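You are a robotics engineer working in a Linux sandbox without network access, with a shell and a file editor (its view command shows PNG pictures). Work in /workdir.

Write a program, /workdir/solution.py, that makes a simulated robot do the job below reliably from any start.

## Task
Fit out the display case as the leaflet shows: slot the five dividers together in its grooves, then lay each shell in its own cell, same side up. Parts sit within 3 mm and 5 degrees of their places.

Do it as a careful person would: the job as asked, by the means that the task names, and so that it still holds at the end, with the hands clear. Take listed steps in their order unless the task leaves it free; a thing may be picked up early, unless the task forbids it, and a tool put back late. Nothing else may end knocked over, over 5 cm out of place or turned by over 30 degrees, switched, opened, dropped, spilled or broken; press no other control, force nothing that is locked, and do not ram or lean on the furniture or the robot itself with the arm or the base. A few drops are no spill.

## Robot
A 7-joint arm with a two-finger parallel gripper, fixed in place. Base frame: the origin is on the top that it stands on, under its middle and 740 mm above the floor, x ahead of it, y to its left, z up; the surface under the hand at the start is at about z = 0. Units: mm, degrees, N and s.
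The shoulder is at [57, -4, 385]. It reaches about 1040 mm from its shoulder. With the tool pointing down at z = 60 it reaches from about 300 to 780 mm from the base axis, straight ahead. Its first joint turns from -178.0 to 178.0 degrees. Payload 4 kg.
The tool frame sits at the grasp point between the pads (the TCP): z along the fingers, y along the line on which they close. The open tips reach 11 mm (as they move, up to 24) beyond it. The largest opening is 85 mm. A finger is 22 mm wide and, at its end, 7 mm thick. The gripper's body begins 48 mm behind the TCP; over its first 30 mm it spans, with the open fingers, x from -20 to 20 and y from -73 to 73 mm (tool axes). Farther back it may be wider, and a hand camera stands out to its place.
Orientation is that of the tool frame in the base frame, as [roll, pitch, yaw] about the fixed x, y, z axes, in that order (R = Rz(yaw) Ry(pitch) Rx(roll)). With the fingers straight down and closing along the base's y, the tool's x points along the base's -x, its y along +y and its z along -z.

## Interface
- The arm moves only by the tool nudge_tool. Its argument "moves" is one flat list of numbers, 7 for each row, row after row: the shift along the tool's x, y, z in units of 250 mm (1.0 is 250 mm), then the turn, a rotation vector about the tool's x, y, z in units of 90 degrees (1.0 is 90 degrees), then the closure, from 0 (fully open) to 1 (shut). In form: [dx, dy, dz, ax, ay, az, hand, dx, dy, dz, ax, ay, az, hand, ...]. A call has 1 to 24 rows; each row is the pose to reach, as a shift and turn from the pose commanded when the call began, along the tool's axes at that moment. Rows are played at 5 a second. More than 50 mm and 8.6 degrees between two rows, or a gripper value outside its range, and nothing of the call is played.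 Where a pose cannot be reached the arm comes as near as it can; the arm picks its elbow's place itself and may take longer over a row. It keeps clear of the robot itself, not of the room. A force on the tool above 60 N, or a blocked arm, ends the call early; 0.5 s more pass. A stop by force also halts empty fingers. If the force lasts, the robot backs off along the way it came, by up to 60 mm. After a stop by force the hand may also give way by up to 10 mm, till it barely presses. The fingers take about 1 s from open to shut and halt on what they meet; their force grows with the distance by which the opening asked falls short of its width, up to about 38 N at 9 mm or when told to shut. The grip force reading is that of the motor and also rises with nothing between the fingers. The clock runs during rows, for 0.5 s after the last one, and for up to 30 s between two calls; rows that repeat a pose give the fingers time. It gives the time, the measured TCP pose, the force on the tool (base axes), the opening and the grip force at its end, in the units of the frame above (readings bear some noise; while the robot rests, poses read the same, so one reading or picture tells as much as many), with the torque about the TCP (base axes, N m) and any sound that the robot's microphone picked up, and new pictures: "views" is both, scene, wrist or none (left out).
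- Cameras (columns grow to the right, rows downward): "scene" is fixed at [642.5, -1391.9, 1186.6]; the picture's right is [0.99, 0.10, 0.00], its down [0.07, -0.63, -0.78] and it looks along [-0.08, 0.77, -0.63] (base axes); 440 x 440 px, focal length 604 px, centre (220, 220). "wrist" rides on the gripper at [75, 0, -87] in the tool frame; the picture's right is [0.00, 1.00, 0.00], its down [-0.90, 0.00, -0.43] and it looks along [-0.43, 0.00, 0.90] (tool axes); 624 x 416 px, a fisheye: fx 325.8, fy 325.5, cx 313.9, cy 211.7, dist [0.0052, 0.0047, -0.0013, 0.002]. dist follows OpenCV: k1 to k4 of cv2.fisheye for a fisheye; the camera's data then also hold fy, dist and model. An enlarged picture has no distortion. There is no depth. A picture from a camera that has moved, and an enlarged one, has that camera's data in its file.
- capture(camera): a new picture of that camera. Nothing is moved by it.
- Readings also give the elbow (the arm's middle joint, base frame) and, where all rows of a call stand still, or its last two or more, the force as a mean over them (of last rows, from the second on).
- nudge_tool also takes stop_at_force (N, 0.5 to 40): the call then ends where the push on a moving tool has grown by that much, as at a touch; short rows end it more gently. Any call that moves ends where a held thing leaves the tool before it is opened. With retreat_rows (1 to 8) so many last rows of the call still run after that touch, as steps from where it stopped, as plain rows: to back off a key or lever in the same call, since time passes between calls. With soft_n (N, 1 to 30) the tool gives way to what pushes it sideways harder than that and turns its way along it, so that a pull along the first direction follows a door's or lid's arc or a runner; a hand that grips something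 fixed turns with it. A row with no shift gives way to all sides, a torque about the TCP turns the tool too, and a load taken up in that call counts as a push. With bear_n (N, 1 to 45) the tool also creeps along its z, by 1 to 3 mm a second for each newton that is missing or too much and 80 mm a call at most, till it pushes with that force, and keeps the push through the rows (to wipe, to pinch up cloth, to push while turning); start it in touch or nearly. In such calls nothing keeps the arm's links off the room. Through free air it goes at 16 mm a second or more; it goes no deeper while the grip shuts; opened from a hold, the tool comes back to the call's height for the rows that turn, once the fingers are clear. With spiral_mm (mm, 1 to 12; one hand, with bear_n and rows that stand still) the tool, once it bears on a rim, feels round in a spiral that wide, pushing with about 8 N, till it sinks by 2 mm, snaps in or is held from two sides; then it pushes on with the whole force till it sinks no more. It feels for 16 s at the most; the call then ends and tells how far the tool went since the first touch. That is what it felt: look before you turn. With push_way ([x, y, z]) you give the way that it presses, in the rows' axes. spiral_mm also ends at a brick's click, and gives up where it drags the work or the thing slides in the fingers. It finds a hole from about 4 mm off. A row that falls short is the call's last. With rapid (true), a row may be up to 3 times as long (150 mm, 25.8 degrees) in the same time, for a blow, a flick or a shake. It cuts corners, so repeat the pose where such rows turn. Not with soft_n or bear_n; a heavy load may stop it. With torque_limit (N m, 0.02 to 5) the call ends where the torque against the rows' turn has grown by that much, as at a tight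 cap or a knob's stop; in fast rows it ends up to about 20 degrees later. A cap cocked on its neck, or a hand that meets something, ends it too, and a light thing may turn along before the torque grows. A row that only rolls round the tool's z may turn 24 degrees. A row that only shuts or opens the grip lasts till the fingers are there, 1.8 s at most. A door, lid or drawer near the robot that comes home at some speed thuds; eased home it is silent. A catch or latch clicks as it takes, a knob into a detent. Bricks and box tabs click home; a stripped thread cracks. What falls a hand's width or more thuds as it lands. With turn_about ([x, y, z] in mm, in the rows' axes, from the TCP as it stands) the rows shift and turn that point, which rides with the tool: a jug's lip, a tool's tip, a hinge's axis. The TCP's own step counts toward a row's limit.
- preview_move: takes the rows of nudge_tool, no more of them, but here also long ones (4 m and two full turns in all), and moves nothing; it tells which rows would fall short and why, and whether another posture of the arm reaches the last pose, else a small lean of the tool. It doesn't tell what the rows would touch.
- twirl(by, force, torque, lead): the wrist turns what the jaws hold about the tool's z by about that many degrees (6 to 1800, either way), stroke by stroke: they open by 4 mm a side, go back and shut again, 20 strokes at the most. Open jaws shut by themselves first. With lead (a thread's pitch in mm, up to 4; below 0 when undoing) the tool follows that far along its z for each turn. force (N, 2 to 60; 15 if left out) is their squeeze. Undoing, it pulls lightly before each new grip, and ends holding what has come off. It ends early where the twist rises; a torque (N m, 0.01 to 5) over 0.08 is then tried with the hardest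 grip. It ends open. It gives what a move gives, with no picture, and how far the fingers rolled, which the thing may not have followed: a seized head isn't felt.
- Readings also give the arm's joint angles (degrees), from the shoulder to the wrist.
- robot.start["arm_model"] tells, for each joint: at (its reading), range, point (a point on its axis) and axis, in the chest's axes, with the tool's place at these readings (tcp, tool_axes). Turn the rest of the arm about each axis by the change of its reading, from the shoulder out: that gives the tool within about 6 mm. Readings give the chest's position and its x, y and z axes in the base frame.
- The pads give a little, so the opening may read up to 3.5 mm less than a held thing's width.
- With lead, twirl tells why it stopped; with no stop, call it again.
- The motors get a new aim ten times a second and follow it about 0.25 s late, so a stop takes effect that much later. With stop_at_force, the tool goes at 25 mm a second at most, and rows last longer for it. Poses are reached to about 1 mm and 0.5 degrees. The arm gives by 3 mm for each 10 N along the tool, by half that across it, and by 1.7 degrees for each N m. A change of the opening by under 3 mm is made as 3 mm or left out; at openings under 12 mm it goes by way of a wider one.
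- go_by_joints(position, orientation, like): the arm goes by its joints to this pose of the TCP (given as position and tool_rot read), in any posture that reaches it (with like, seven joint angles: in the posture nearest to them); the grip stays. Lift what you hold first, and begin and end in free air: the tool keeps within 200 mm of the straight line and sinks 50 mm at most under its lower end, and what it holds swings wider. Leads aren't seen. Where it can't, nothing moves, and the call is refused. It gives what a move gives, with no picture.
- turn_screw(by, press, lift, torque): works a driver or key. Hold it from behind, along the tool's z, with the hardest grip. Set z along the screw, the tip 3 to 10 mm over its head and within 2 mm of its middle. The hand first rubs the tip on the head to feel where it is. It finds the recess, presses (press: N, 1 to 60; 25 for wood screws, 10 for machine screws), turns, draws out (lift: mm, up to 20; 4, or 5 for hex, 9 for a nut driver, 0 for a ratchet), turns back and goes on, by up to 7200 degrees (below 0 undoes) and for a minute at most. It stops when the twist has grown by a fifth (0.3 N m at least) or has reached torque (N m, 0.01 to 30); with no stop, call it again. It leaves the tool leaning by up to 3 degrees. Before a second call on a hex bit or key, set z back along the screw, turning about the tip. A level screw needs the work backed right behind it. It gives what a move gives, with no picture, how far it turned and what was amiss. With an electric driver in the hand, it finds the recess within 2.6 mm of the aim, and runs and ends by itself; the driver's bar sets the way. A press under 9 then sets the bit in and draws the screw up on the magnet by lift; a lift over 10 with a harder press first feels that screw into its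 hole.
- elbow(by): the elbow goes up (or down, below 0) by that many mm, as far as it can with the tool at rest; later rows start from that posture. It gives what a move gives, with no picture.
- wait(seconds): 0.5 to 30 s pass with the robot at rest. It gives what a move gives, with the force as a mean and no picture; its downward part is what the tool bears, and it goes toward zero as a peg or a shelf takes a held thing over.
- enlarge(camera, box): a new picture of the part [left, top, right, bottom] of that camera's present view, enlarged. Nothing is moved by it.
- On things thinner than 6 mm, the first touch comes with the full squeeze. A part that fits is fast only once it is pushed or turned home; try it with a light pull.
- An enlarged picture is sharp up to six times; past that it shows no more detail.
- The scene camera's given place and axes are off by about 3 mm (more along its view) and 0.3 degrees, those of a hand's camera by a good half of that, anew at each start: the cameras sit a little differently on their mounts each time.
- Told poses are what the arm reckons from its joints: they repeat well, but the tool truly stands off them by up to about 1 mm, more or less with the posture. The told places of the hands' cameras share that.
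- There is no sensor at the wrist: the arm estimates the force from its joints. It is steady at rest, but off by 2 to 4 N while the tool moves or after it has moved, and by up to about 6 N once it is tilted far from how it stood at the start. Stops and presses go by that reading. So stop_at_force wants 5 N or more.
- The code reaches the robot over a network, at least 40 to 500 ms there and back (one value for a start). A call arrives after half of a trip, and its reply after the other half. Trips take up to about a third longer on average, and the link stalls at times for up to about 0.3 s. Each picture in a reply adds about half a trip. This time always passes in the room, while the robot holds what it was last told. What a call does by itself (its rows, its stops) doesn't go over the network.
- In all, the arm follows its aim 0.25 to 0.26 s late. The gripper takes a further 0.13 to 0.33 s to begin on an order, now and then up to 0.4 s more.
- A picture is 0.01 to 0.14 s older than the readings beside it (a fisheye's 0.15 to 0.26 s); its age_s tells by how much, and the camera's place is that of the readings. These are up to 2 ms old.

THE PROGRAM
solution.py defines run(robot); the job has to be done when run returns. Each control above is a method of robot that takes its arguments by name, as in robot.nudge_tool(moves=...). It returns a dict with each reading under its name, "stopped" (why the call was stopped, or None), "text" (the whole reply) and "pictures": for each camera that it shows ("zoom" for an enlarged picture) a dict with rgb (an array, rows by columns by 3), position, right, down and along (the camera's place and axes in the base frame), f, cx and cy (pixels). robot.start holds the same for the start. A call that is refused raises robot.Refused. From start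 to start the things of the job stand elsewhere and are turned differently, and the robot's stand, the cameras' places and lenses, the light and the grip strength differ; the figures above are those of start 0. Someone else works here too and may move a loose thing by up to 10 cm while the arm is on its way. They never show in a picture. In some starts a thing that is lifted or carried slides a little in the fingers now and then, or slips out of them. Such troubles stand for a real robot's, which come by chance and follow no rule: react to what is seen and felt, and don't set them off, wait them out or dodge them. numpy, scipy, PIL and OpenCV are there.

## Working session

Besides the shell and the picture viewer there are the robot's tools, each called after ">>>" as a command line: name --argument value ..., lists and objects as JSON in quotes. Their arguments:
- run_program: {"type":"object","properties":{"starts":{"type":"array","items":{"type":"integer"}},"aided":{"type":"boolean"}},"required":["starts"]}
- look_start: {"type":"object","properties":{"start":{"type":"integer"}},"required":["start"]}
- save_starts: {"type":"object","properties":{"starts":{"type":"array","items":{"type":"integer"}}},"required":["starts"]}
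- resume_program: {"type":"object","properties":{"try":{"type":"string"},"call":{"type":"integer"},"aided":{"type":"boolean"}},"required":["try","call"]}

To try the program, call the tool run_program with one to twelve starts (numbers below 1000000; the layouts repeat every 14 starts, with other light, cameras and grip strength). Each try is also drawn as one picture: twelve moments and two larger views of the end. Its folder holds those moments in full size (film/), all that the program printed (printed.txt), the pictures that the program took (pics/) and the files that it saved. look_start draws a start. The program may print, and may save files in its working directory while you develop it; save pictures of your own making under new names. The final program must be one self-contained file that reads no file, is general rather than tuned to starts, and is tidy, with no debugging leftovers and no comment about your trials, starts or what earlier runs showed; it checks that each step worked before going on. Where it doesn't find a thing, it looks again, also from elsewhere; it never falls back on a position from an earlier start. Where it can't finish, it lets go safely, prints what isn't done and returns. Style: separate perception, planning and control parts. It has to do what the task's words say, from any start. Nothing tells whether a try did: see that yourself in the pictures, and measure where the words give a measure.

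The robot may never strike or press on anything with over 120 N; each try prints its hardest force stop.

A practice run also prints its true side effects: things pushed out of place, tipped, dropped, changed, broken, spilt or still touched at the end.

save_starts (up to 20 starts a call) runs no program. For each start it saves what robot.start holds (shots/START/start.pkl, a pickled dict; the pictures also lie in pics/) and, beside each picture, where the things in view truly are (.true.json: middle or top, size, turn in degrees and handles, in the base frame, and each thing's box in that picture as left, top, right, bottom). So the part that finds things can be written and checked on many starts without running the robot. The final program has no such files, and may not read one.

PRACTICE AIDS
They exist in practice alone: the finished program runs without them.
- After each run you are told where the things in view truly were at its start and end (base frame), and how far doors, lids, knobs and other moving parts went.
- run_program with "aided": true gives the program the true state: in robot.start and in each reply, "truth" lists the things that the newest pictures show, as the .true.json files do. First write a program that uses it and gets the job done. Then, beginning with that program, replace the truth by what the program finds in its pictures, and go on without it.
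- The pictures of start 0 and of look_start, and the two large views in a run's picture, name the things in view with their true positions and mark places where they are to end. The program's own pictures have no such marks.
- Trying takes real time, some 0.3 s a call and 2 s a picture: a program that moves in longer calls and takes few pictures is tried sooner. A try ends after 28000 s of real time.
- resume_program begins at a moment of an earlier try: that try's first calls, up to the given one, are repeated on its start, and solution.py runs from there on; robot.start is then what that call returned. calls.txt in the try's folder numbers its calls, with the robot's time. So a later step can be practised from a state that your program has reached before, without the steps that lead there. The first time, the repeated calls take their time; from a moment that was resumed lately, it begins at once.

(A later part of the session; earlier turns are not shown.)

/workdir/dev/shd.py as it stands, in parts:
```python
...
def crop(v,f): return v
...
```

View /workdir/runs/055_start620/film.png

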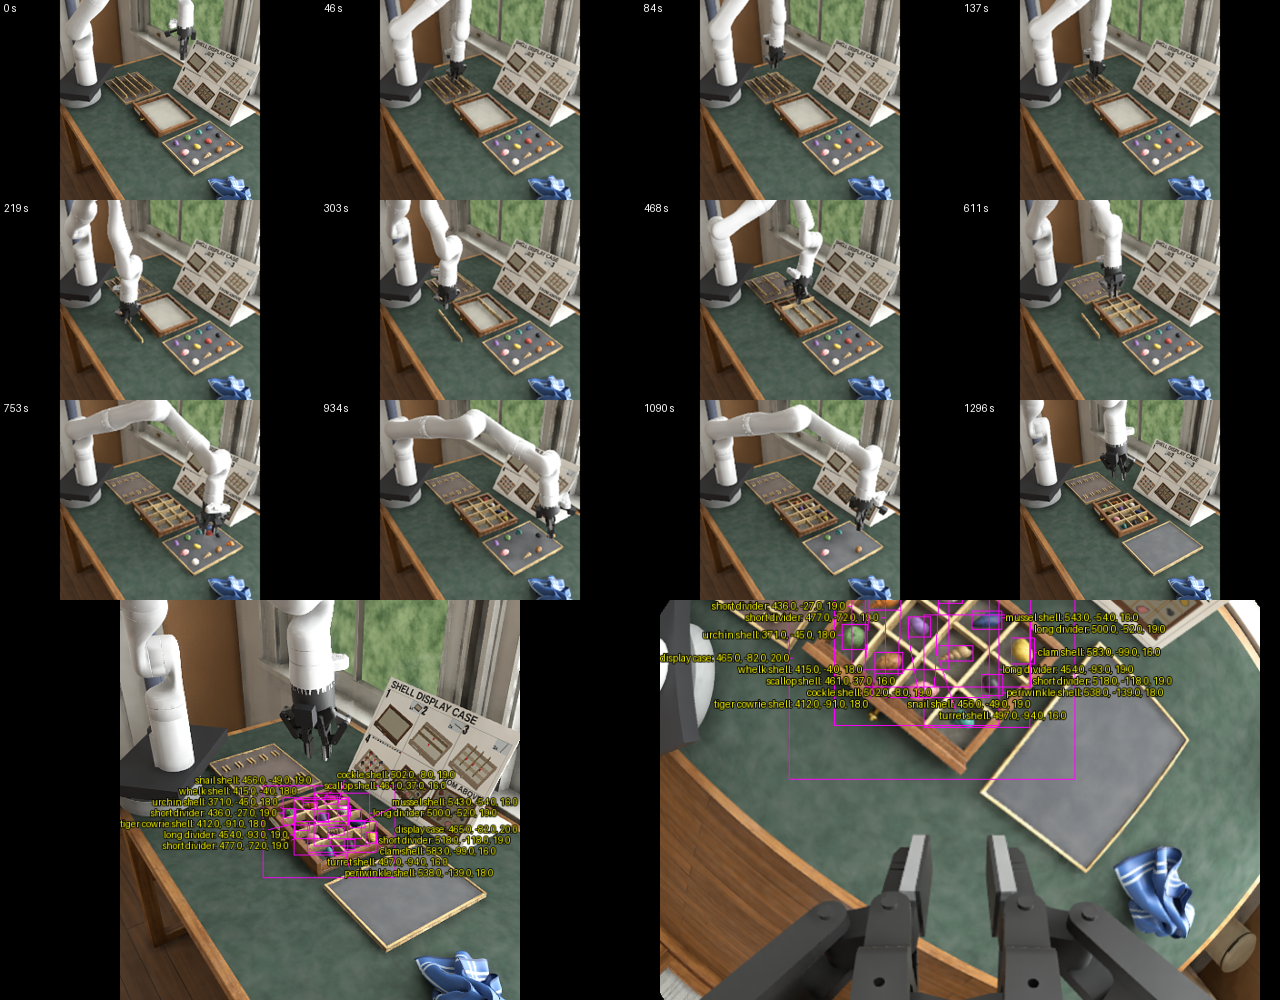

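```bash
cd /workdir; head -c 6000 runs/055_start620/calls.txt; wc -l runs/055_start620/calls.txt; ls runs/055_start620/film; ls runs/055_start620/pics | wc -l; grep -n "stopped on its way" solution.py
```

```text
1 1.7 s nudge_tool
2 3.1 s nudge_tool
3 3.5 s capture
4 4.5 s preview_move
5 9.5 s nudge_tool
6 9.8 s capture
7 16.3 s nudge_tool
8 17.6 s nudge_tool
9 17.9 s capture
10 21.5 s nudge_tool
11 21.9 s capture
12 25.5 s nudge_tool
13 25.8 s capture
14 28.5 s nudge_tool
15 28.8 s capture
16 29.5 s preview_move
17 32.0 s nudge_tool
18 34.1 s elbow
19 36.7 s nudge_tool
20 37.1 s preview_move
21 39.9 s nudge_tool
22 40.2 s capture
23 42.1 s nudge_tool
24 42.4 s capture
25 43.7 s nudge_tool
26 45.6 s nudge_tool
27 47.7 s nudge_tool
28 49.3 s nudge_tool
29 50.5 s nudge_tool
30 50.9 s preview_move
31 54.3 s nudge_tool
32 55.5 s elbow
33 58.1 s nudge_tool
34 58.5 s preview_move
35 60.5 s nudge_tool
36 60.8 s capture
37 61.8 s preview_move
38 65.1 s nudge_tool
39 65.4 s capture
40 66.7 s preview_move
41 68.5 s nudge_tool
42 68.8 s capture
43 69.4 s preview_move
44 71.0 s nudge_tool
45 71.3 s capture
46 71.9 s preview_move
47 73.4 s nudge_tool
48 73.7 s capture
49 75.2 s preview_move
50 77.9 s nudge_tool
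51 79.0 s elbow
52 81.5 s nudge_tool
53 81.8 s preview_move
54 84.5 s nudge_tool
55 84.8 s capture
56 86.6 s nudge_tool
57 87.0 s capture
58 88.2 s nudge_tool
59 90.2 s nudge_tool
60 92.3 s nudge_tool
61 94.0 s nudge_tool
62 95.2 s nudge_tool
63 95.5 s preview_move
64 99.0 s nudge_tool
65 100.1 s elbow
66 103.0 s nudge_tool
67 103.3 s preview_move
68 105.4 s nudge_tool
69 105.7 s capture
70 106.7 s preview_move
71 110.0 s nudge_tool
72 110.3 s capture
73 111.6 s preview_move
74 113.4 s nudge_tool
75 113.8 s capture
76 114.3 s preview_move
77 116.0 s nudge_tool
78 116.4 s capture
79 117.0 s preview_move
80 118.4 s nudge_tool
81 118.7 s capture
82 120.1 s preview_move
83 122.8 s nudge_tool
84 123.9 s elbow
85 126.6 s nudge_tool
86 126.9 s preview_move
87 129.7 s nudge_tool
88 130.1 s capture
89 131.9 s nudge_tool
90 132.2 s capture
91 133.5 s nudge_tool
92 135.4 s nudge_tool
93 137.5 s nudge_tool
94 139.1 s nudge_tool
95 140.7 s nudge_tool
96 143.4 s nudge_tool
97 143.8 s preview_move
98 147.2 s nudge_tool
99 148.7 s elbow
100 151.5 s nudge_tool
101 151.8 s preview_move
102 153.9 s nudge_tool
103 154.2 s capture
104 155.3 s preview_move
105 158.5 s nudge_tool
106 158.8 s capture
107 160.0 s preview_move
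108 161.9 s nudge_tool
109 162.2 s capture
110 162.8 s preview_move
111 164.4 s nudge_tool
112 164.7 s capture
113 165.3 s preview_move
114 166.9 s nudge_tool
115 167.3 s capture
116 168.5 s preview_move
117 171.8 s nudge_tool
118 173.2 s elbow
119 173.6 s preview_move
120 176.0 s nudge_tool
121 179.8 s nudge_tool
122 182.1 s nudge_tool
123 184.2 s nudge_tool
124 185.8 s nudge_tool
125 187.4 s nudge_tool
126 189.7 s elbow
127 190.1 s preview_move
128 192.1 s nudge_tool
129 192.5 s capture
130 194.1 s nudge_tool
131 196.2 s nudge_tool
132 197.3 s nudge_tool
133 199.1 s nudge_tool
134 200.9 s nudge_tool
135 201.3 s preview_move
136 207.0 s nudge_tool
137 208.0 s nudge_tool
138 210.0 s elbow
139 211.5 s nudge_tool
140 211.8 s preview_move
141 213.6 s nudge_tool
142 214.0 s capture
143 215.8 s nudge_tool
144 216.2 s capture
145 217.4 s nudge_tool
146 219.3 s nudge_tool
147 221.4 s nudge_tool
148 223.1 s nudge_tool
149 224.7 s nudge_tool
150 226.9 s nudge_tool
151 227.3 s capture
152 228.7 s nudge_tool
153 230.2 s nudge_tool
154 231.6 s nudge_tool
155 233.1 s nudge_tool
156 234.5 s nudge_tool
157 234.8 s capture
158 236.5 s nudge_tool
159 237.9 s nudge_tool
160 239.4 s nudge_tool
161 240.8 s nudge_tool
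162 242.3 s nudge_tool
163 242.6 s capture
164 244.2 s nudge_tool
165 245.3 s nudge_tool
166 245.7 s capture
167 248.0 s nudge_tool
168 250.0 s nudge_tool
169 251.9 s nudge_tool
170 252.2 s capture
171 252.7 s preview_move
172 254.4 s nudge_tool
173 256.1 s elbow
174 257.5 s nudge_tool
175 257.9 s preview_move
176 260.3 s nudge_tool
177 260.6 s capture
178 262.5 s nudge_tool
179 262.9 s capture
180 264.1 s nudge_tool
181 266.0 s nudge_tool
182 267.9 s nudge_tool
183 269.5 s nudge_tool
184 271.4 s nudge_tool
185 272.9 s elbow
186 273.2 s preview_move
187 276.1 s nudge_tool
188 276.4 s capture
189 278.1 s nudge_tool
190 280.3 s nudge_tool
191 281.3 s nudge_tool
192 283.2 s nudge_tool
193 285.0 s nudge_tool
194 285.4 s preview_move
195 287.2 s nudge_tool
196 288.4 s elbow
197 289.8 s nudge_tool
198 290.1 s preview_move
199 291.9 s nudge_tool
200 292.3 s capture
201 294.1 s nudge_tool
202 294.4 s capture
203 295.7 s nudge_tool
204 297.6 s nudge_tool
205 299.7 s nudge_tool
206 301.4 s nudge_tool
207 303.2 s nudge_tool
208 303.6 s preview_move
209 307.0 s nudge_tool
210 308.2 s elbow
211 310.8 s nudge_tool
212 311.2 s preview_move
213 313.2 s nudge_tool
214 313.6 s capture
215 314.6 s preview_move
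216 317.6 s nudge_tool
217 317.9 s capture
218 319.1 s preview_move
219 320.9 s nudge_tool
220 321.3 s capture
221 321.9 s preview_move
222 323.5 s nudge_tool
223 323.9 s capture
224 324.4 s preview_move
225 325.9 s nudge_tool
226 326.2 s capture
227 327.4 s preview_move
228 330.7 s nudge_tool
229 331.8 s elbow
230 332.2 s preview_move
231 334.8 s nudge_tool
232 338.9 s nudge_tool
233 341.1 s nudge_tool
234 343.2 s nudge_tool
235 344.8 s nudge_tool
236 346.5 s nudge_tool
237 348.1 s elbow
238 348.4 s preview_move
239 349.6 s nudge_tool
240 350.0 s capture
241 351.6 s nudge_tool
242 353.8 s nudge_tool
243 354.8 s nudge_tool
244 356.7 s nudge_tool
245 358.5 s nudge_tool
246 358.9 s preview_move
247 364.5 s nudge_tool
248 365.6 s nudge_tool
249 367.0 s elbow
250 368.5 s nudge_tool
251 368.8 s preview_move
252 370.4 s nudge_tool
253 370.8 s capture
254 372.6 s nudge_tool
255 373.0 s capture
256 374.2 s nudge_tool
257 376.1 s nudge_tool
258 378.0 s nudge_tool
259 379.6 s nudge_tool
260 381.3 s nudge_tool
261 383.5 s nudge_tool
262 383.9 s capture
263 385.3 s nudge_tool
264 386.8 s nudge_tool
265 388.2 s nudge_tool
266 389.7 s nudge_tool
267 391.1 s nudge_tool
268 391.5 s capture
269 393.1 s nudge_tool
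270 394.5 s nudge_tool
271 396.0 s nudge_tool
272 397.4 s nudge_tool
273 397.8 s capture
274 399.4 s nudge_tool
275 400.4 s nudge827 runs/055_start620/calls.txt
00_0s.png
01_46s.png
02_84s.png
03_137s.png
04_219s.png
05_303s.png
06_468s.png
07_611s.png
08_753s.png
09_934s.png
10_1090s.png
11_1296s.png
354
1469:            raise Failure("the arm stopped on its way")
```

```bash
cd /workdir; python3 -c "
from PIL import Image
import glob
fs=sorted(glob.glob('runs/055_start620/film/*.png'))
ims=[Image.open(f) for f in fs]
print([i.size for i in ims])
sel=[1,2,3,4,5,6,7,8]
W=Image.new('RGB',(4*440,2*440))
for k,i in enumerate(sel):
    im=ims[i].convert('RGB')
    s=im.size[0]/440
    W.paste(im.crop((int(70*s),int(90*s),int(330*s),int(350*s))).resize((440,440),Image.LANCZOS),((k%4)*440,(k//4)*440))
W.save('dev/v620.png')
"; sed -n 1440,1480p solution.py; grep -n "^def \|^class \|^    def " solution.py | sed -n 90,260p
```

```text
[(640, 400), (640, 400), (640, 400), (640, 400), (640, 400), (640, 400), (640, 400), (640, 400), (640, 400), (640, 400), (640, 400), (640, 400)]
        poses, last = [], self.aim
        wrist = self.joints[6] + self.joints[4] * np.cos(np.radians(self.joints[5]))
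        for goal in goals:
            wrist -= wrap(bearing(goal.at - FIRST_JOINT_AXIS) - bearing(last.at - FIRST_JOINT_AXIS))
            swing = wrap(goal.heading - last.heading)
            if abs(wrist + swing) > 180.0 and abs(swing) > 20.0:
                swing -= 360.0 * np.sign(wrist + swing)
            if abs(swing) > 100.0:
                first, second = (Pose.hand(last.at + t * (goal.at - last.at), last.heading + t * swing)
                                 for t in (0.2, 0.8))
                poses += between(last, first, 0.2 * swing, stride) + between(first, second, 0.6 * swing, stride)
                poses += between(second, goal, 0.2 * swing, stride)
            else:
                poses += between(last, goal, swing, stride)
            last, wrist = goal, wrist + swing
        return poses

    def can_reach(self, goals):
        poses = self.route(goals)
        every = int(np.ceil(len(poses) / ROWS_PER_CALL))
        try:
            reply = self.robot.preview_move(moves=self._rows(poses[::-1][::every][::-1]))
        except self.robot.Refused:
            return False
        return "every row is in reach" in reply["text"]

    def travel(self, goals, stride=45.0):
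        """Goes through free air by way of the goals and comes to rest."""
        if not self.follow(self.route(goals, stride) + goals[-1:]):
            raise Failure("the arm stopped on its way")
        if np.linalg.norm(self.pose.at - self.aim.at) > 2.0:
            self.aim = self.pose

    def venture(self, goals):
        """Travels into a tight place; False if it didn't get there and has come back the same way."""
        poses = [self.aim] + self.route(goals)
        try:
            self.travel(goals)
        except Failure:
            passed = max(1, np.argmin([np.linalg.norm(pose.at - self.pose.at) for pose in poses]))
            self.travel(poses[:passed][::-1])
873:def notch_evidence(maps, divider, frame):
875:    def wood_at(points):
896:def shell_likeness(picture, shell, felt, exposures=EXPOSURES):
901:def shell_cues(colours, shell, felt, pitch):
914:def shell_patterns(shell, yaw, pitch):
926:def match_shell(view, shell, felt, centre, span, yaw_step, pitch):
940:def best_match(points, scores, yaws):
945:def find_shells(view, shells, felt, centre, leaflet, avoid):
961:def outline_trace(view, shell, frame, reach):
967:def outline_support(view, shell, frame):
975:def fit_shell(view, shell, felt, centre):
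986:def markings(view, shell, frame):
988:    def blurred(picture, size):
999:def is_same_side_up(portrait, view, shell, frame):
1014:def best_loop(gains, stiffness):
1027:def trace_shell(view, shell, felt, centre):
1061:def camera_over(point, height, heading, lean=CAMERA_PITCH):
1066:def fingertips_at(point, heading, lean, opening):
1072:def viewpoints(point, height, case, lean):
1085:def last_joint(hand):
1090:def is_comfortable(hand):
1095:def clear_of_leaflet(hand, leaflet):
1099:def clear_of_points(hand, points):
1103:def finger_clearance(hand, opening, obstacles):
1111:def room_to_open(hand, width, obstacles):
1145:def divider_grip(frame, place, lean):
1151:def sidestep(frame, length):
1158:def way_down(hand, frame, length, draw):
1165:def squared_in_jaws(hold):
1175:def centre_line(frame):
1181:def stray_grips(frame, length, leaflet, obstacles):
1197:def free_side(frame, length, obstacles):
1205:def pressing_hands(frame, length, shift, leaflet, obstacles):
1216:def on_panel(case, length, end):
1223:def side_grip(frame, length, heading):
1232:def level_hands(place, hold):
1238:def stirring(hand, depth):
1244:def misalignment(frame, seat, length):
1250:def is_in_grooves(frame, seat, length, proud):
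1271:class ShellGrip:
1277:def grip_across(outline, floor, angle, heading, lean):
1288:def has_room(hand, width, leaflet, obstacles):
1292:def shell_grips(shell, frame, goal, leaflet, obstacles):
1303:def is_wedged(hand, width, obstacles):
1309:def plan_nudge(frame, goal, let_go, obstacles):
1316:    def free_turn(angle):
1327:def firm_stances(outline):
1333:def rolling_stances(outline, count):
1335:    def width(angle):
1338:    def is_unsteady(angle):
1347:def outline_grips(outline, floor, stances, leaflet, obstacles):
1359:def is_in_the_open(point, case):
1363:def hands_in_the_open(case, lean, width):
1378:class Failure(Exception):
1382:def between(start, goal, swing, stride):
1392:class Arm:
1398:    def __init__(self, robot):
1405:    def _read(self, reply):
1412:    def is_holding(self):
1415:    def _rows(self, poses):
1422:    def follow(self, poses, **options):
1435:    def line(self, goal, stride=45.0, **options):
1438:    def route(self, goals, stride=45.0):
1457:    def can_reach(self, goals):
1466:    def travel(self, goals, stride=45.0):
1473:    def venture(self, goals):
1484:    def travel_to_first(self, goals):
1491:    def rise_to(self, height):
1495:    def feel_to(self, goal, force=8.0, stride=8.0):
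1505:    def lower_to(self, goal, near, force=8.0, stride=8.0):
1517:    def touch_down(self, goal, near, gap=1.2):
1524:    def unfold_to(self, goal):
1536:    def raise_elbow(self):
1540:    def open_to(self, opening):
1544:    def look(self):
1548:    def look_closer(self, view, point, radius):
1556:    def look_from_room(self):
1575:class Bench:
1578:    def __init__(self, arm):
1583:    def blocks(self):
1588:    def obstacles(self):
1591:    def floor_at(self, point):
1596:    def survey(self):
1609:    def _find_case_anywhere(self):
1622:    def overview(self, may_reverse=False):
1647:    def _facing_as_case(self, frame):
1650:    def _calibrate(self):
1661:    def refit_case(self, view, doubt, held=False):
1668:    def case_has_stayed(self):
1677:    def refit_rack(self, view):
1684:    def find_rack(self):
1696:    def look_down_at(self, point, height, lean=10.0):
1701:    def find_stray(self, divider, near):
1719:    def _map_wood(self, point, height, plane, half_size):
1723:    def go_to_hub(self, heading, height=HUB_HEIGHT):
1732:    def park(self):
1741:    def set_down_load(self):
1760:class DividerFitter:
1767:    def __init__(self, bench, divider):
1772:    def fit(self):
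1787:    def _holding(self):
1792:    def _lose(self, point):
1796:    def _grip(self, frame):
1802:    def _let_go(self, gap):
1808:    def _lift(self, way):
1814:    def _seat(self):
1817:    def _place(self):
1820:    def _way_down(self, frame, grip):
1823:    def _choose_grip(self):
1830:    def _take(self):
1860:    def _find(self):
1877:    def _fetch_stray(self, frame):
1896:    def _drag_clear(self, frame):
1915:    def _put_down(self):
1925:    def _carry_to(self, hands):
1942:    def _stand_on_table(self):
1948:    def _lay_flat(self):
1954:    def _turn_upright(self):
1976:    def _measure(self, doubt):
1988:    def _hand_above_seat(self, height):
1991:    def _insert(self):
2014:    def _enter_grooves(self, hand):
2022:    def _press_home(self, hand):
2031:    def _square_up(self):
2043:    def _line_up(self):
2063:    def _settle(self):
2081:def press_crossings(bench):
2100:def press(arm, case, crossing, force):
2112:def ease_in(arm, case, crossing, height):
2139:class ShellLayer:
2147:    def __init__(self, bench):
2153:    def lay_all(self):
2163:    def _lay(self, shell, tolerance):
2185:    def _recover(self, shell, failure):
2192:    def _start_afresh(self):
2201:    def _goal(self, shell):
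2204:    def _in_cell(self, shell, point):
2207:    def _note(self, shell, frame):
2216:    def _note_let_go(self, shell, frame):
2220:    def _cell_is_taken(self, shell):
2224:    def _obstacles(self, shell):
2228:    def _resting(self, shell, point):
2231:    def _inspect(self, shell, point):
2248:    def _lies_right(self, shell, view, frame):
2252:    def _trace(self, shell, point):
2265:    def _others(self, shell):
2271:    def _locate(self, shell, examine):
2295:    def _search(self, view, centre, shell, avoid):
2307:    def _turn_back(self, shell):
2331:    def _outline_grip(self, shell, outline, stances):
2339:    def _bring_into_the_open(self, shell, grip, lean):
2356:    def _move(self, shell, frame):
2369:    def _carry(self, shell, frame, grip):
2387:    def _nudge(self, shell, frame, let_go):
2395:    def _opening(self, shell, hand, width):
2398:    def _pick(self, shell, frame, grip):
2411:    def _release(self, opening):
2415:    def _set_down(self, shell, hand, grip):
2432:    def _put_aside(self, shell, frame, grip):
2447:def fit_out(bench, undone):
2461:def run(robot):
```

View /workdir/dev/v620.png

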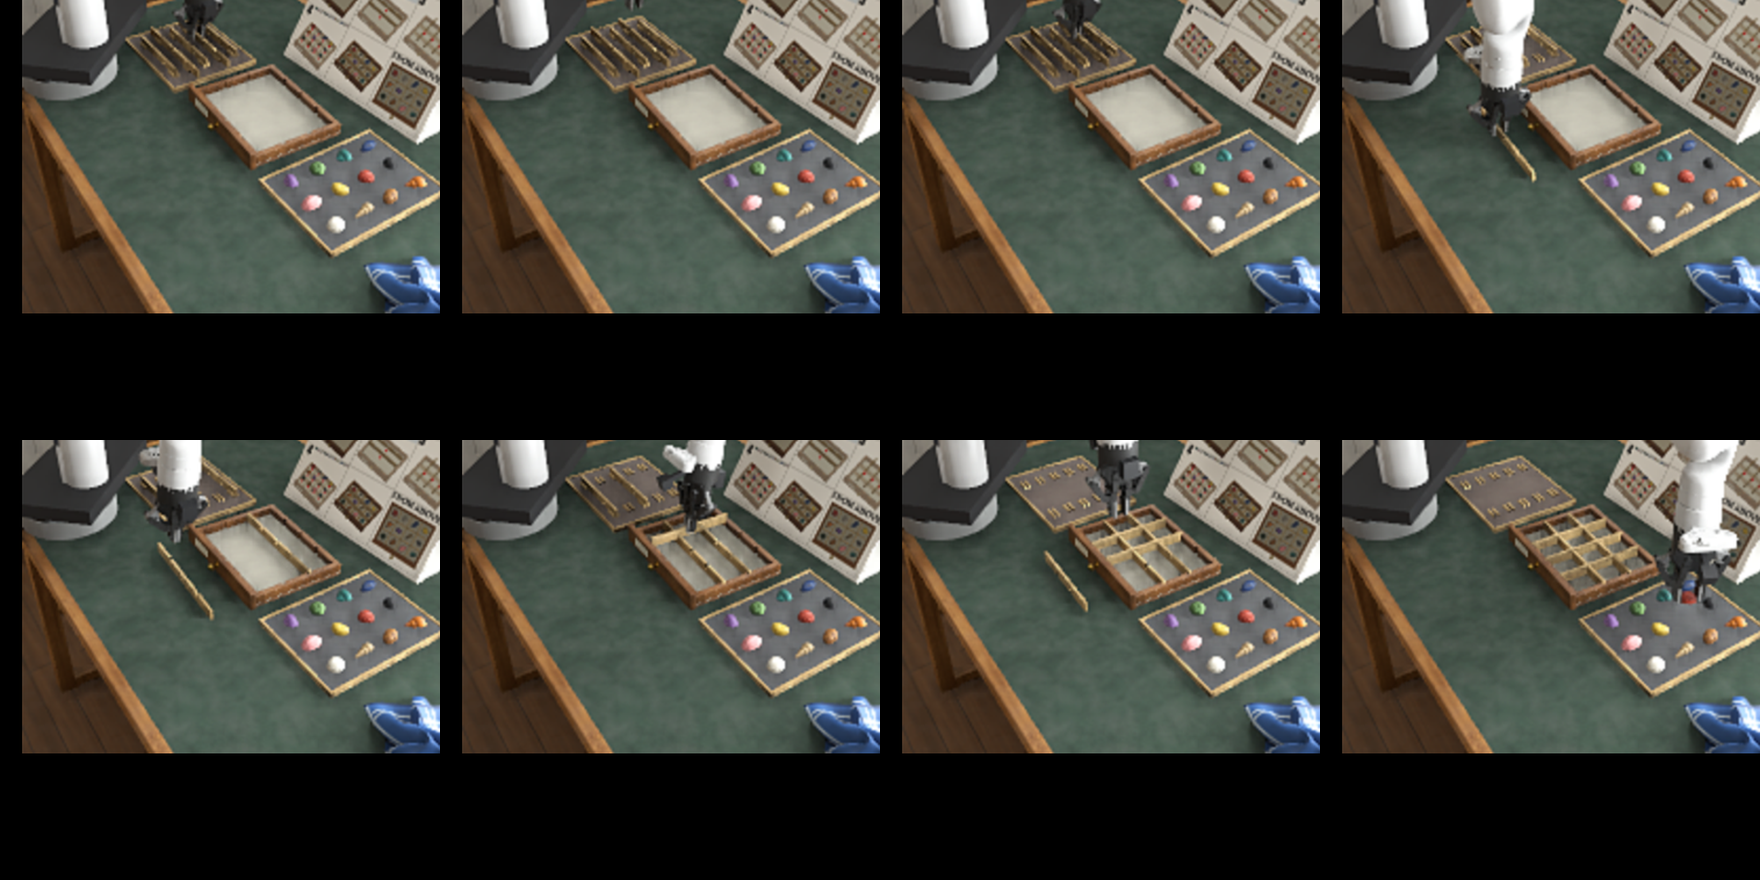

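```bash
cd /workdir; sed -n 1392,1436p solution.py; sed -n 1738,2135p solution.py
```

```text
class Arm:
    """Moves the hand through poses and takes pictures. `aim` is the commanded pose, `pose` the measured.

    `cramped` tells that the arm has fallen short of a pose in its present posture.
    """

    def __init__(self, robot):
        self.robot = robot
        self.mount, self.cramped = np.zeros(6), False
        self._read(robot.start)
        self.aim = self.pose
        self.closure = float(np.clip(1.0 - self.opening / FULL_OPENING, 0.0, 1.0))

    def _read(self, reply):
        self.pose = Pose(reply["position"], turn("xyz", reply["tool_rot"]))
        self.opening = reply["gripper_width"]
        self.force = np.array(reply["wrist_force"], float)
        self.joints = np.array(reply["joint angles"], float)

    @property
    def is_holding(self):
        return self.opening > FULL_OPENING * (1.0 - self.closure) + 2.5

    def _rows(self, poses):
        rows = []
        for pose in poses:
            step = self.aim.inverse() * pose
            rows += [*step.at / 250.0, *Rotation.from_matrix(step.axes).as_rotvec(degrees=True) / 90.0, self.closure]
        return [float(number) for number in rows]

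    def follow(self, poses, **options):
        """Plays the poses as rows; False if a touch or the arm's reach ended them early."""
        for first in range(0, len(poses), ROWS_PER_CALL):
            part = poses[first:first + ROWS_PER_CALL]
            reply = self.robot.nudge_tool(moves=self._rows(part), views="none", **options)
            self._read(reply)
            fell_short = "out of reach" in reply["text"]
            if reply["stopped"] or fell_short:
                self.aim, self.cramped = self.pose, self.cramped or fell_short
                return False
            self.aim = part[-1]
        return True

    def line(self, goal, stride=45.0, **options):
        return self.follow(between(self.aim, goal, wrap(goal.heading - self.aim.heading), stride), **options)
            if not arm.unfold_to(hand):
                raise Failure("the arm can't get back above the case")

    def set_down_load(self):
        """Sets down on the table whatever is still held."""
        arm = self.arm
        if arm.is_holding and self.case is not None:
            arm.rise_to(CLEAR_HEIGHT + 10.0)
            alongside = arm.aim.swung(wrap(self.case.yaw - arm.aim.heading, 180.0), arm.aim.at)
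            low = Pose(self.case.world(REGRIP_PLACE.at), alongside.axes)
            arm.follow(arm.route([low.raised(arm.aim.at[2] - low.at[2])]))
            arm.touch_down(arm.aim.raised(low.at[2] - arm.aim.at[2]), 0.0, 0.0)
            arm.open_to(arm.opening + 16.0)


# ---------------------------------------------------------------------------------------------
# Control: dividers
# ---------------------------------------------------------------------------------------------

DIVIDER_OPENING = 17.0


class DividerFitter:
    """Brings one divider from the rack into its grooves.

    It is in the hand (`hold` is its frame there), astray (about `lost_at`), on the table (`stood`) or in the rack.
    `blocked` holds the grips to which the arm did not get through. `top_known` is False while its notches are unseen.
    """

    def __init__(self, bench, divider):
        self.bench, self.arm, self.divider = bench, bench.arm, divider
        self.hold = self.lost_at = self.stood = None
        self.blocked, self.top_known = set(), True

    def fit(self):
        for _ in range(20):
            try:
                if self._holding():
                    self._put_down()
                elif self.lost_at is not None:
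                    self._find()
                elif self._take():
                    self._insert()
            except Failure as failure:
                print(f"{self.divider.name}: {failure}")
            if self.divider in self.bench.seated:
                return True
        return False

    def _holding(self):
        if self.hold is not None and not self.arm.is_holding:
            self._lose((self.arm.pose * self.hold).at)
        return self.hold is not None

    def _lose(self, point):
        self.hold, self.lost_at = None, point
        self.bench.racked.discard(self.divider)

    def _grip(self, frame):
        self.arm.open_to(0.0)
        self.hold, self.lost_at = squared_in_jaws(self.arm.pose.inverse() * frame), None
        self.blocked.clear()
        self.bench.racked.discard(self.divider)

    def _let_go(self, gap):
        """Opens the jaws and rises. Until it is seen or known to stand, the divider counts as astray."""
        self._lose((self.arm.pose * self.hold).at)
        self.arm.open_to(self.arm.opening + 2 * gap)
        self.arm.travel([self.arm.aim.raised(ABOVE_ALL)], 20.0)

    def _lift(self, way):
        self.arm.travel(way[2:3], 10.0)
        self.arm.travel(way[1::-1], 25.0)
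        if not self._holding():
            raise Failure("the fingers missed it")

    def _seat(self):
        return self.bench.case * self.divider.seat

    def _place(self):
        return self.stood or self.bench.rack * self.divider.slot

    def _way_down(self, frame, grip):
        return way_down(divider_grip(frame, *grip), frame, self.divider.length, DRAW if grip[0] >= 70.0 else 0.0)

    def _choose_grip(self):
        grips, place = FITTING_GRIPS[self.divider.length] + FETCHING_GRIPS, self._place()
        for grip in sorted(grips, key=lambda g: (g in self.blocked, not is_comfortable(divider_grip(place, *g)))):
            if self.arm.can_reach(self._way_down(place, grip)):
                return grip
        raise Failure("it is out of reach")

    def _take(self):
        """Lifts the divider from where it stands; True if the grip will do for fitting it."""
        arm, bench, length = self.arm, self.bench, self.divider.length
        bench.go_to_hub(self._place().yaw)
        arm.open_to(DIVIDER_OPENING)
        grip = self._choose_grip()
        arm.travel(self._way_down(self._place(), grip)[:1])
        view = arm.look()
        if not (self.stood or bench.refit_rack(view)):
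            bench.find_rack()
            raise Failure("the rack is not where it was")
        frame = find_standing(view, self._place(), length, 2.0)
        if frame:
            if not arm.venture(self._way_down(frame, grip)[1:3]):
                self.blocked.add(grip)
                raise Failure("the arm can't get down to it")
            frame = find_standing(arm.look(), frame, length, 1.5)
        way = self._way_down(frame or self._place(), grip)
        if frame and arm.line(way[2]) and arm.lower_to(way[3], 2.0):
            self._grip(frame)
            self._lift(way)
            return grip in FITTING_GRIPS[length]
        if arm.cramped:
            self.blocked.add(grip)
        else:
            self._lose(self._place().at)
        if arm.aim.at[2] < way[1].at[2]:
            arm.travel(way[2::-1], 25.0)
        raise Failure("the arm can't get down to it" if arm.cramped else "it doesn't stand where it did")

    def _find(self):
        """Looks for the divider and takes it, unless it has fallen into its own grooves or its own clips."""
        bench, length = self.bench, self.divider.length
        bench.go_to_hub(bench.case.yaw - 90.0)
        self.arm.open_to(FULL_OPENING)
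        frame, certain = bench.find_stray(self.divider, self.lost_at)
        self.top_known = certain or frame.at[2] < FLOOR
        slot = bench.rack * self.divider.slot
        slot = slot * Pose([slot.local(frame.at)[0], 0.0, 0.0])
        if is_in_grooves(frame, self._seat(), length, DIVIDER_HEIGHT if length == SHORT else ENTERED):
            bench.seated.add(self.divider)
        elif is_in_grooves(frame, slot, length, 5.0):
            self.stood, self.lost_at = slot, None
        else:
            self.lost_at = frame.at
            self._fetch_stray(frame)

    def _fetch_stray(self, frame):
        arm, bench, length = self.arm, self.bench, self.divider.length
        bench.go_to_hub(bench.case.yaw - 90.0)
        grips = list(islice(stray_grips(frame, length, bench.leaflet, bench.obstacles()), 120))
        for draw, (hand, opening) in product((0.0, DRAW), grips):
            way = way_down(hand, frame, length, draw)
            if arm.can_reach(way):
                break
        else:
            return self._drag_clear(frame)
        arm.open_to(opening)
        if not arm.venture(way[:3]):
            raise Failure("the arm can't get down to it")
        if not arm.touch_down(hand, 8.0):
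            arm.travel(way[2::-1], 25.0)
            raise Failure("the fingers met something on their way down")
        self._grip(frame)
        self._lift(way)

    def _drag_clear(self, frame):
        """Draws the divider away from what it lies against, under the shut fingertips."""
        arm, bench, length = self.arm, self.bench, self.divider.length
        shift = DRAG * free_side(frame, length, bench.obstacles())
        for hand in islice(pressing_hands(frame, length, shift, bench.leaflet, bench.obstacles()), 40):
            way = way_down(hand, frame, length, 0.0)
            if arm.can_reach(way + [hand.shifted(shift)]):
                break
        else:
            raise Failure("the fingers can't get at it")
        arm.open_to(0.0)
        arm.travel(way[:3])
        arm.lower_to(hand.raised(-8.0), 0.0, stride=4.0)
        if abs(arm.pose.at[2] - hand.at[2]) < 7.0:
            arm.line(arm.aim.raised(-3.0))
            arm.line(arm.aim.shifted(shift), 5.0, stop_at_force=25.0)
            self.lost_at = frame.at + shift
        arm.travel([arm.aim.raised(ABOVE_CLIPS)], 10.0)

    def _put_down(self):
        """Puts the held divider where it can be taken with a better grip."""
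        by_faces = abs(self.hold.axes[1, 1]) > 0.5
        if by_faces != (self.arm.opening < 2 * DIVIDER_THICKNESS) or not self.top_known:
            self._lay_flat()
        elif by_faces:
            self._stand_on_table()
        else:
            self._turn_upright()

    def _carry_to(self, hands):
        """Brings the hand to the easiest of these poses, and lowers the held divider till it rests."""
        arm = self.arm
        hand = min(hands, key=lambda each: (not is_comfortable(each), abs(wrap(each.heading - arm.aim.heading))))
        arm.rise_to(CLEAR_HEIGHT + 10.0)
        arm.raise_elbow()
        way = [hand.raised(CLEAR_HEIGHT + 10.0 - hand.at[2])]
        if arm.cramped or abs(wrap(hand.heading - arm.aim.heading)) > 40.0 or not arm.can_reach(way + [hand]):
            self.bench.go_to_hub(hand.heading, TURNING_HEIGHT)
            way.insert(0, hand.raised(TURNING_HEIGHT - hand.at[2]))
        arm.travel(way)
        if not self.bench.case_has_stayed():
            raise Failure("the case is not where it was")
        arm.travel([hand.raised(15.0)])
        if not arm.touch_down(hand.raised(-6.0), 18.0, 0.0):
            raise Failure("it met something on its way down")

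    def _stand_on_table(self):
        place = self.bench.case * REGRIP_PLACE
        self._carry_to(level_hands(place, self.hold))
        self._let_go(6.0)
        self.stood, self.lost_at = place, None

    def _lay_flat(self):
        """Let go slanting, a divider comes to lie flat on the table however it is held, and shows its notches."""
        places = [rolled(self.bench.case * REGRIP_PLACE, roll) for roll in (35.0, 125.0)]
        self._carry_to([hand for place in places for hand in level_hands(place, self.hold)])
        self._let_go(15.0)

    def _turn_upright(self):
        """Lays the flat divider on the front panel and takes it again from the front, by its faces."""
        arm, bench, length = self.arm, self.bench, self.divider.length
        for end, heading in product((1, -1), (0.0, 180.0)):
            frame = on_panel(bench.case, length, end)
            hand, slanted = side_grip(frame, length, heading)
            way = [Pose.hand(hand.at + 100.0 * UP, hand.heading), hand * Pose([0.0, 0.0, -50.0])]
            if arm.can_reach(way + [hand]):
                break
        else:
            raise Failure("the front panel is out of reach")
        self._carry_to(level_hands(frame, self.hold))
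        self._let_go(5.0)
        arm.open_to(32.0)
        arm.travel(way)
        if not arm.feel_to(hand):
            arm.travel(way[::-1])
            raise Failure("the fingers met something at the front panel")
        self._grip(slanted)
        arm.travel([hand.raised(30.0)], 10.0)
        arm.travel(way[:1])

    def _measure(self, doubt):
        """Measures the case and the held divider in one picture; False if the case has been moved."""
        view, length = self.arm.look(), self.divider.length
        if not self.bench.refit_case(view, doubt, held=True):
            return False
        frame, support = fit_divider(view, self.arm.pose * self.hold, length, 0.5, ANY_CHANGE_OF_TONE)
        offset = end_offset(view, frame, length, 20.0)
        if support < 0.6 or (offset is None and doubt < 1.0):
            raise Failure("it has shifted in the fingers")
        self.hold = self.arm.pose.inverse() * frame * Pose([offset or 0.0, 0.0, 0.0])
        return True

    def _hand_above_seat(self, height):
        return self._seat().raised(height) * self.hold.inverse()

    def _insert(self):
        arm, bench, divider = self.arm, self.bench, self.divider
        level = Pose.flat(*bench.case.at[:2], self._place().yaw, DIVIDER_TOP + ABOVE_ALL) * self.hold.inverse()
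        arm.travel([level, self._hand_above_seat(ABOVE_ALL)])
        for _ in range(3):
            if self._measure(2.0) and self._line_up():
                break
            bench.overview()
            arm.travel([self._hand_above_seat(ABOVE_ALL)])
        else:
            raise Failure("the case keeps moving")
        hand = arm.aim.raised(-divider.hover)
        if not self._enter_grooves(hand):
            arm.follow(stirring(hand.raised(ENTERED), 6.0), stop_at_force=20.0)
        if not self._press_home(hand) and divider.length == LONG:
            arm.line(hand.raised(divider.hover + 10.0), 8.0)
            raise Failure("it didn't go into its grooves")
        self._let_go(5.0)
        frame = find_standing(arm.look(), self._seat(), divider.length, 1.0)
        if frame is None or not is_in_grooves(frame, self._seat(), divider.length, ENTERED):
            raise Failure("it hasn't stayed in its grooves")
        bench.seated.add(divider)

    def _enter_grooves(self, hand):
        """Lowers it a little way into its grooves. An end that stays on a wall tips it in the fingers."""
        arm = self.arm
        arrived = arm.lower_to(hand.raised(ENTERED), 2.5, 10.0, 4.0)
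        arm.follow([arm.aim])
        offset = end_offset(arm.look(), arm.pose * self.hold, self.divider.length, 20.0)
        return arrived and offset is not None and abs(offset) < 0.6

    def _press_home(self, hand):
        """False if it stays proud. The crossings grip a short divider, so lifting it would pull out the long ones."""
        arm = self.arm
        force = 20.0 if self.divider.length == SHORT else 10.0
        overshoot = 2.0 + 0.3 * force
        arm.lower_to(hand.raised(-overshoot), overshoot + 1.5, force, 4.0)
        height = self._seat().local((arm.pose * self.hold).at)[2]
        return height < 2.0

    def _square_up(self):
        """Stands a short divider across the long ones and takes it anew, for it may have sunk in the fingers."""
        arm, place = self.arm, self._seat() * SQUARING_PLACE
        hand = place * self.hold.inverse()
        arm.travel([hand.raised(15.0)])
        if not arm.touch_down(hand.raised(-3.0), 15.0, 0.0):
            raise Failure("it met something above the case")
        arm.open_to(DIVIDER_OPENING)
        arm.travel([hand])
        self._grip(place)
        arm.travel([hand.raised(4.0)])

    def _line_up(self):
        """Brings the divider just above its grooves and in line with them; False if the case has been moved."""
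        arm, hover = self.arm, self.divider.hover
        if self.divider.length == SHORT:
            self._square_up()
        else:
            arm.travel([self._hand_above_seat(hover + 15.0)])
        if not arm.lower_to(self._hand_above_seat(hover), 1.0):
            raise Failure("it met something above the case")
        for _ in range(6):
            self._settle()
            if not self._measure(0.8):
                return False
            along, across, ends = misalignment(arm.pose * self.hold, self._seat(), self.divider.length)
            if along < 0.45 and across + ends < 0.4:
                break
        if along > 1.5 or across + ends > 1.5:
            raise Failure("it won't line up with its grooves")
        return True

    def _settle(self):
        """The joints come to rest a little off their aim, so step away and back until they rest well."""
        arm, seat = self.arm, self._seat()
        wanted = goal = self._hand_above_seat(self.divider.hover)
        for step in range(10):
            along, across, ends = misalignment(arm.pose * self.hold, seat, self.divider.length)
            if along < 0.35 and across + ends < 0.3:
                return
            if step > 0:
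                goal = goal.shifted(0.3 * (wanted.at - arm.pose.at) * [1, 1, 0])
            if step > 0 and ends > 0.2:
                goal = goal.swung(0.3 * wrap(wanted.heading - arm.pose.heading), goal.at)
            size = (1.4 + 0.15 * step) * (-1) ** step
            away = goal.swung(size, goal.at) if ends > 0.2 else goal.shifted(seat.axes @ [size, 0.8 * size, 0.0])
            if not arm.follow([away, goal, goal]):
                raise Failure("the arm stopped above the case")


def press_crossings(bench):
    """Presses every crossing flush; False if one stays proud."""
    arm = bench.arm
    for force in (15.0, 25.0, 40.0, 40.0):
        try:
            bench.go_to_hub(bench.case.yaw - 90.0)
            if not bench.refit_case(arm.look(), 2.0):
                bench.overview()
            heights = [press(arm, bench.case, crossing, force) for crossing in CROSSINGS]
            if max(heights) < 1.5:
                return True
            for crossing, height in zip(CROSSINGS, heights):
                if height > 9.0:
                    ease_in(arm, bench.case, crossing, height)
        except Failure as failure:
            print(f"pressing the crossings: {failure}")
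    return False


def press(arm, case, crossing, force):
    """Presses on a crossing with shut fingertips; gives the height by which it stays proud."""
    hand = fingertips_at(case.world(crossing), case.yaw - 90.0, 0.0, 0.0)
    if arm.closure < 1.0:
        arm.open_to(0.0)
    arm.travel([hand.raised(DIVIDER_HEIGHT + 3.0)])
    arm.lower_to(hand.raised(-2.0 - 0.3 * force), 3.5 + 0.3 * force, force, 3.0)
    height = arm.pose.at[2] - hand.at[2]
    arm.travel([hand.raised(DIVIDER_HEIGHT + 3.0)])
    return height


def ease_in(arm, case, crossing, height):
    """Takes a short divider near an end that rests on the wall, and stirs that end into its groove."""
    near_end = case.world(crossing * [1, 2, 1]) + (height - DIVIDER_HEIGHT / 2) * UP
    hand = fingertips_at(near_end, case.yaw - 90.0, 0.0, DIVIDER_THICKNESS)
    arm.open_to(DIVIDER_OPENING)
    arm.travel([hand.raised(35.0)])
    if arm.lower_to(hand, 2.0):
        arm.open_to(0.0)
        arm.follow(stirring(hand.raised(-1.0), 3.0), stop_at_force=20.0)
        arm.open_to(DIVIDER_OPENING)
    arm.travel([hand.raised(35.0)])


# ---------------------------------------------------------------------------------------------
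# Control: shells
# ---------------------------------------------------------------------------------------------

SEARCH_HEIGHT, INSPECTION_HEIGHT = 330.0, 190.0
SHELL_LIFT, SHELL_CLEARANCE, NUDGE_LIFT = 45.0, 26.0, 4.0
SQUEEZE = 9.0
MOST_ROLLS = 60
CASE_PULL = 4.0  # the least that the hand feels when the case hangs on the fingers

# Errors (shift, turn) that pass right after a shell is laid, and in a later check.
```

```bash
cd /workdir; sed -n 275,480p runs/055_start620/calls.txt | tr '\n' ';'; ls runs/055_start620/pics | head -20
```

```text
275 400.4 s nudge_tool;276 400.8 s capture;277 403.1 s nudge_tool;278 404.9 s nudge_tool;279 406.8 s nudge_tool;280 407.1 s capture;281 407.6 s preview_move;282 409.1 s nudge_tool;283 410.6 s elbow;284 412.1 s nudge_tool;285 412.4 s preview_move;286 415.1 s nudge_tool;287 415.4 s capture;288 417.3 s nudge_tool;289 417.6 s capture;290 418.9 s nudge_tool;291 420.8 s nudge_tool;292 422.9 s nudge_tool;293 424.5 s nudge_tool;294 426.1 s nudge_tool;295 431.8 s nudge_tool;296 436.6 s nudge_tool;297 437.0 s capture;298 438.6 s nudge_tool;299 440.8 s nudge_tool;300 441.8 s nudge_tool;301 443.7 s nudge_tool;302 444.9 s nudge_tool;303 446.8 s nudge_tool;304 448.0 s nudge_tool;305 449.6 s nudge_tool;306 451.1 s nudge_tool;307 452.5 s nudge_tool;308 454.0 s nudge_tool;309 455.4 s nudge_tool;310 456.9 s nudge_tool;311 457.2 s capture;312 458.9 s nudge_tool;313 460.3 s nudge_tool;314 461.7 s nudge_tool;315 463.2 s nudge_tool;316 464.6 s nudge_tool;317 465.0 s capture;318 466.9 s nudge_tool;319 467.9 s nudge_tool;320 468.2 s capture;321 470.3 s nudge_tool;322 472.5 s nudge_tool;323 474.4 s nudge_tool;324 474.7 s capture;325 475.2 s preview_move;326 477.9 s nudge_tool;327 486.6 s go_by_joints;328 490.1 s nudge_tool;329 491.5 s elbow;330 493.0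 s nudge_tool;331 493.4 s preview_move;332 495.8 s nudge_tool;333 496.1 s capture;334 498.0 s nudge_tool;335 498.3 s capture;336 499.6 s nudge_tool;337 501.6 s nudge_tool;338 503.4 s nudge_tool;339 505.0 s nudge_tool;340 506.7 s nudge_tool;341 512.3 s nudge_tool;342 517.4 s nudge_tool;343 517.7 s capture;344 519.4 s nudge_tool;345 521.2 s nudge_tool;346 522.2 s nudge_tool;347 524.1 s nudge_tool;348 525.3 s nudge_tool;349 527.4 s nudge_tool;350 528.6 s nudge_tool;351 530.3 s nudge_tool;352 531.7 s nudge_tool;353 533.1 s nudge_tool;354 534.6 s nudge_tool;355 536.0 s nudge_tool;356 537.5 s nudge_tool;357 538.9 s nudge_tool;358 540.4 s nudge_tool;359 541.8 s nudge_tool;360 543.2 s nudge_tool;361 543.6 s capture;362 545.2 s nudge_tool;363 546.7 s nudge_tool;364 548.1 s nudge_tool;365 549.5 s nudge_tool;366 551.0 s nudge_tool;367 551.3 s capture;368 553.2 s nudge_tool;369 554.2 s nudge_tool;370 554.6 s capture;371 556.6 s nudge_tool;372 558.8 s nudge_tool;373 560.7 s nudge_tool;374 561.0 s capture;375 561.5 s preview_move;376 564.3 s nudge_tool;377 573.1 s go_by_joints;378 576.7 s nudge_tool;379 578.1 s elbow;380 580.1 s nudge_tool;381 580.5 s preview_move;382 582.5 s nudge_tool;383 582.8 s capture;384 584.9 s nudge_tool;385 585.2 s capture;386 586.4 s nudge_tool;387 588.4 s nudge_tool;388 590.4 s nudge_tool;389 592.1 s nudge_tool;390 593.9 s nudge_tool;391 596.1 s elbow;392 596.4 s preview_move;393 598.9 s nudge_tool;394 599.2 s capture;395 600.8 s nudge_tool;396 603.1 s nudge_tool;397 604.1 s nudge_tool;398 606.0 s nudge_tool;399 607.8 s nudge_tool;400 608.1 s preview_move;401 610.7 s nudge_tool;402 611.9 s elbow;403 614.1 s nudge_tool;404 614.4 s preview_move;405 616.1 s nudge_tool;406 616.4 s capture;407 618.2 s nudge_tool;408 618.6 s capture;409 619.8 s nudge_tool;410 621.8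 s nudge_tool;411 623.8 s nudge_tool;412 625.5 s nudge_tool;413 627.1 s nudge_tool;414 632.7 s nudge_tool;415 637.0 s nudge_tool;416 637.3 s capture;417 639.0 s nudge_tool;418 641.0 s nudge_tool;419 642.1 s nudge_tool;420 643.7 s nudge_tool;421 645.0 s nudge_tool;422 647.0 s nudge_tool;423 648.3 s nudge_tool;424 649.9 s nudge_tool;425 651.4 s nudge_tool;426 651.7 s capture;427 653.3 s nudge_tool;428 653.7 s capture;429 655.5 s nudge_tool;430 656.6 s nudge_tool;431 656.9 s capture;432 658.9 s nudge_tool;433 661.2 s nudge_tool;434 663.0 s nudge_tool;435 663.4 s capture;436 663.9 s preview_move;437 666.6 s nudge_tool;438 675.1 s go_by_joints;439 676.9 s nudge_tool;440 678.1 s elbow;441 678.4 s capture;442 680.7 s nudge_tool;443 682.3 s nudge_tool;444 685.3 s nudge_tool;445 686.6 s nudge_tool;446 688.0 s nudge_tool;447 691.5 s nudge_tool;448 692.7 s nudge_tool;449 694.1 s nudge_tool;450 697.6 s nudge_tool;451 698.9 s nudge_tool;452 700.3 s nudge_tool;453 703.4 s nudge_tool;454 704.6 s nudge_tool;455 706.1 s nudge_tool;456 709.1 s nudge_tool;457 710.4 s nudge_tool;458 711.8 s nudge_tool;459 714.9 s nudge_tool;460 716.1 s nudge_tool;461 717.2 s nudge_tool;462 717.5 s preview_move;463 719.0 s nudge_tool;464 720.1 s elbow;465 723.0 s nudge_tool;466 723.3 s preview_move;467 725.4 s nudge_tool;468 725.7 s capture;469 726.7 s preview_move;470 729.9 s nudge_tool;471 730.3 s capture;472 737.2 s preview_move;473 739.0 s nudge_tool;474 739.3 s capture;475 739.9 s enlarge;476 741.6 s elbow;477 742.0 s preview_move;478 744.2 s nudge_tool;479 746.5 s nudge_tool;480 748.3 s nudge_tool;000_scene.json
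000_scene.png
000_wrist.json
000_wrist.png
003_scene.json
003_scene.png
007_wrist.json
007_wrist.png
011_wrist.json
011_wrist.png
014_wrist.json
014_wrist.png
016_wrist.json
016_wrist.png
019_wrist.json
019_wrist.png
028_wrist.json
028_wrist.png
030_wrist.json
030_wrist.png
```

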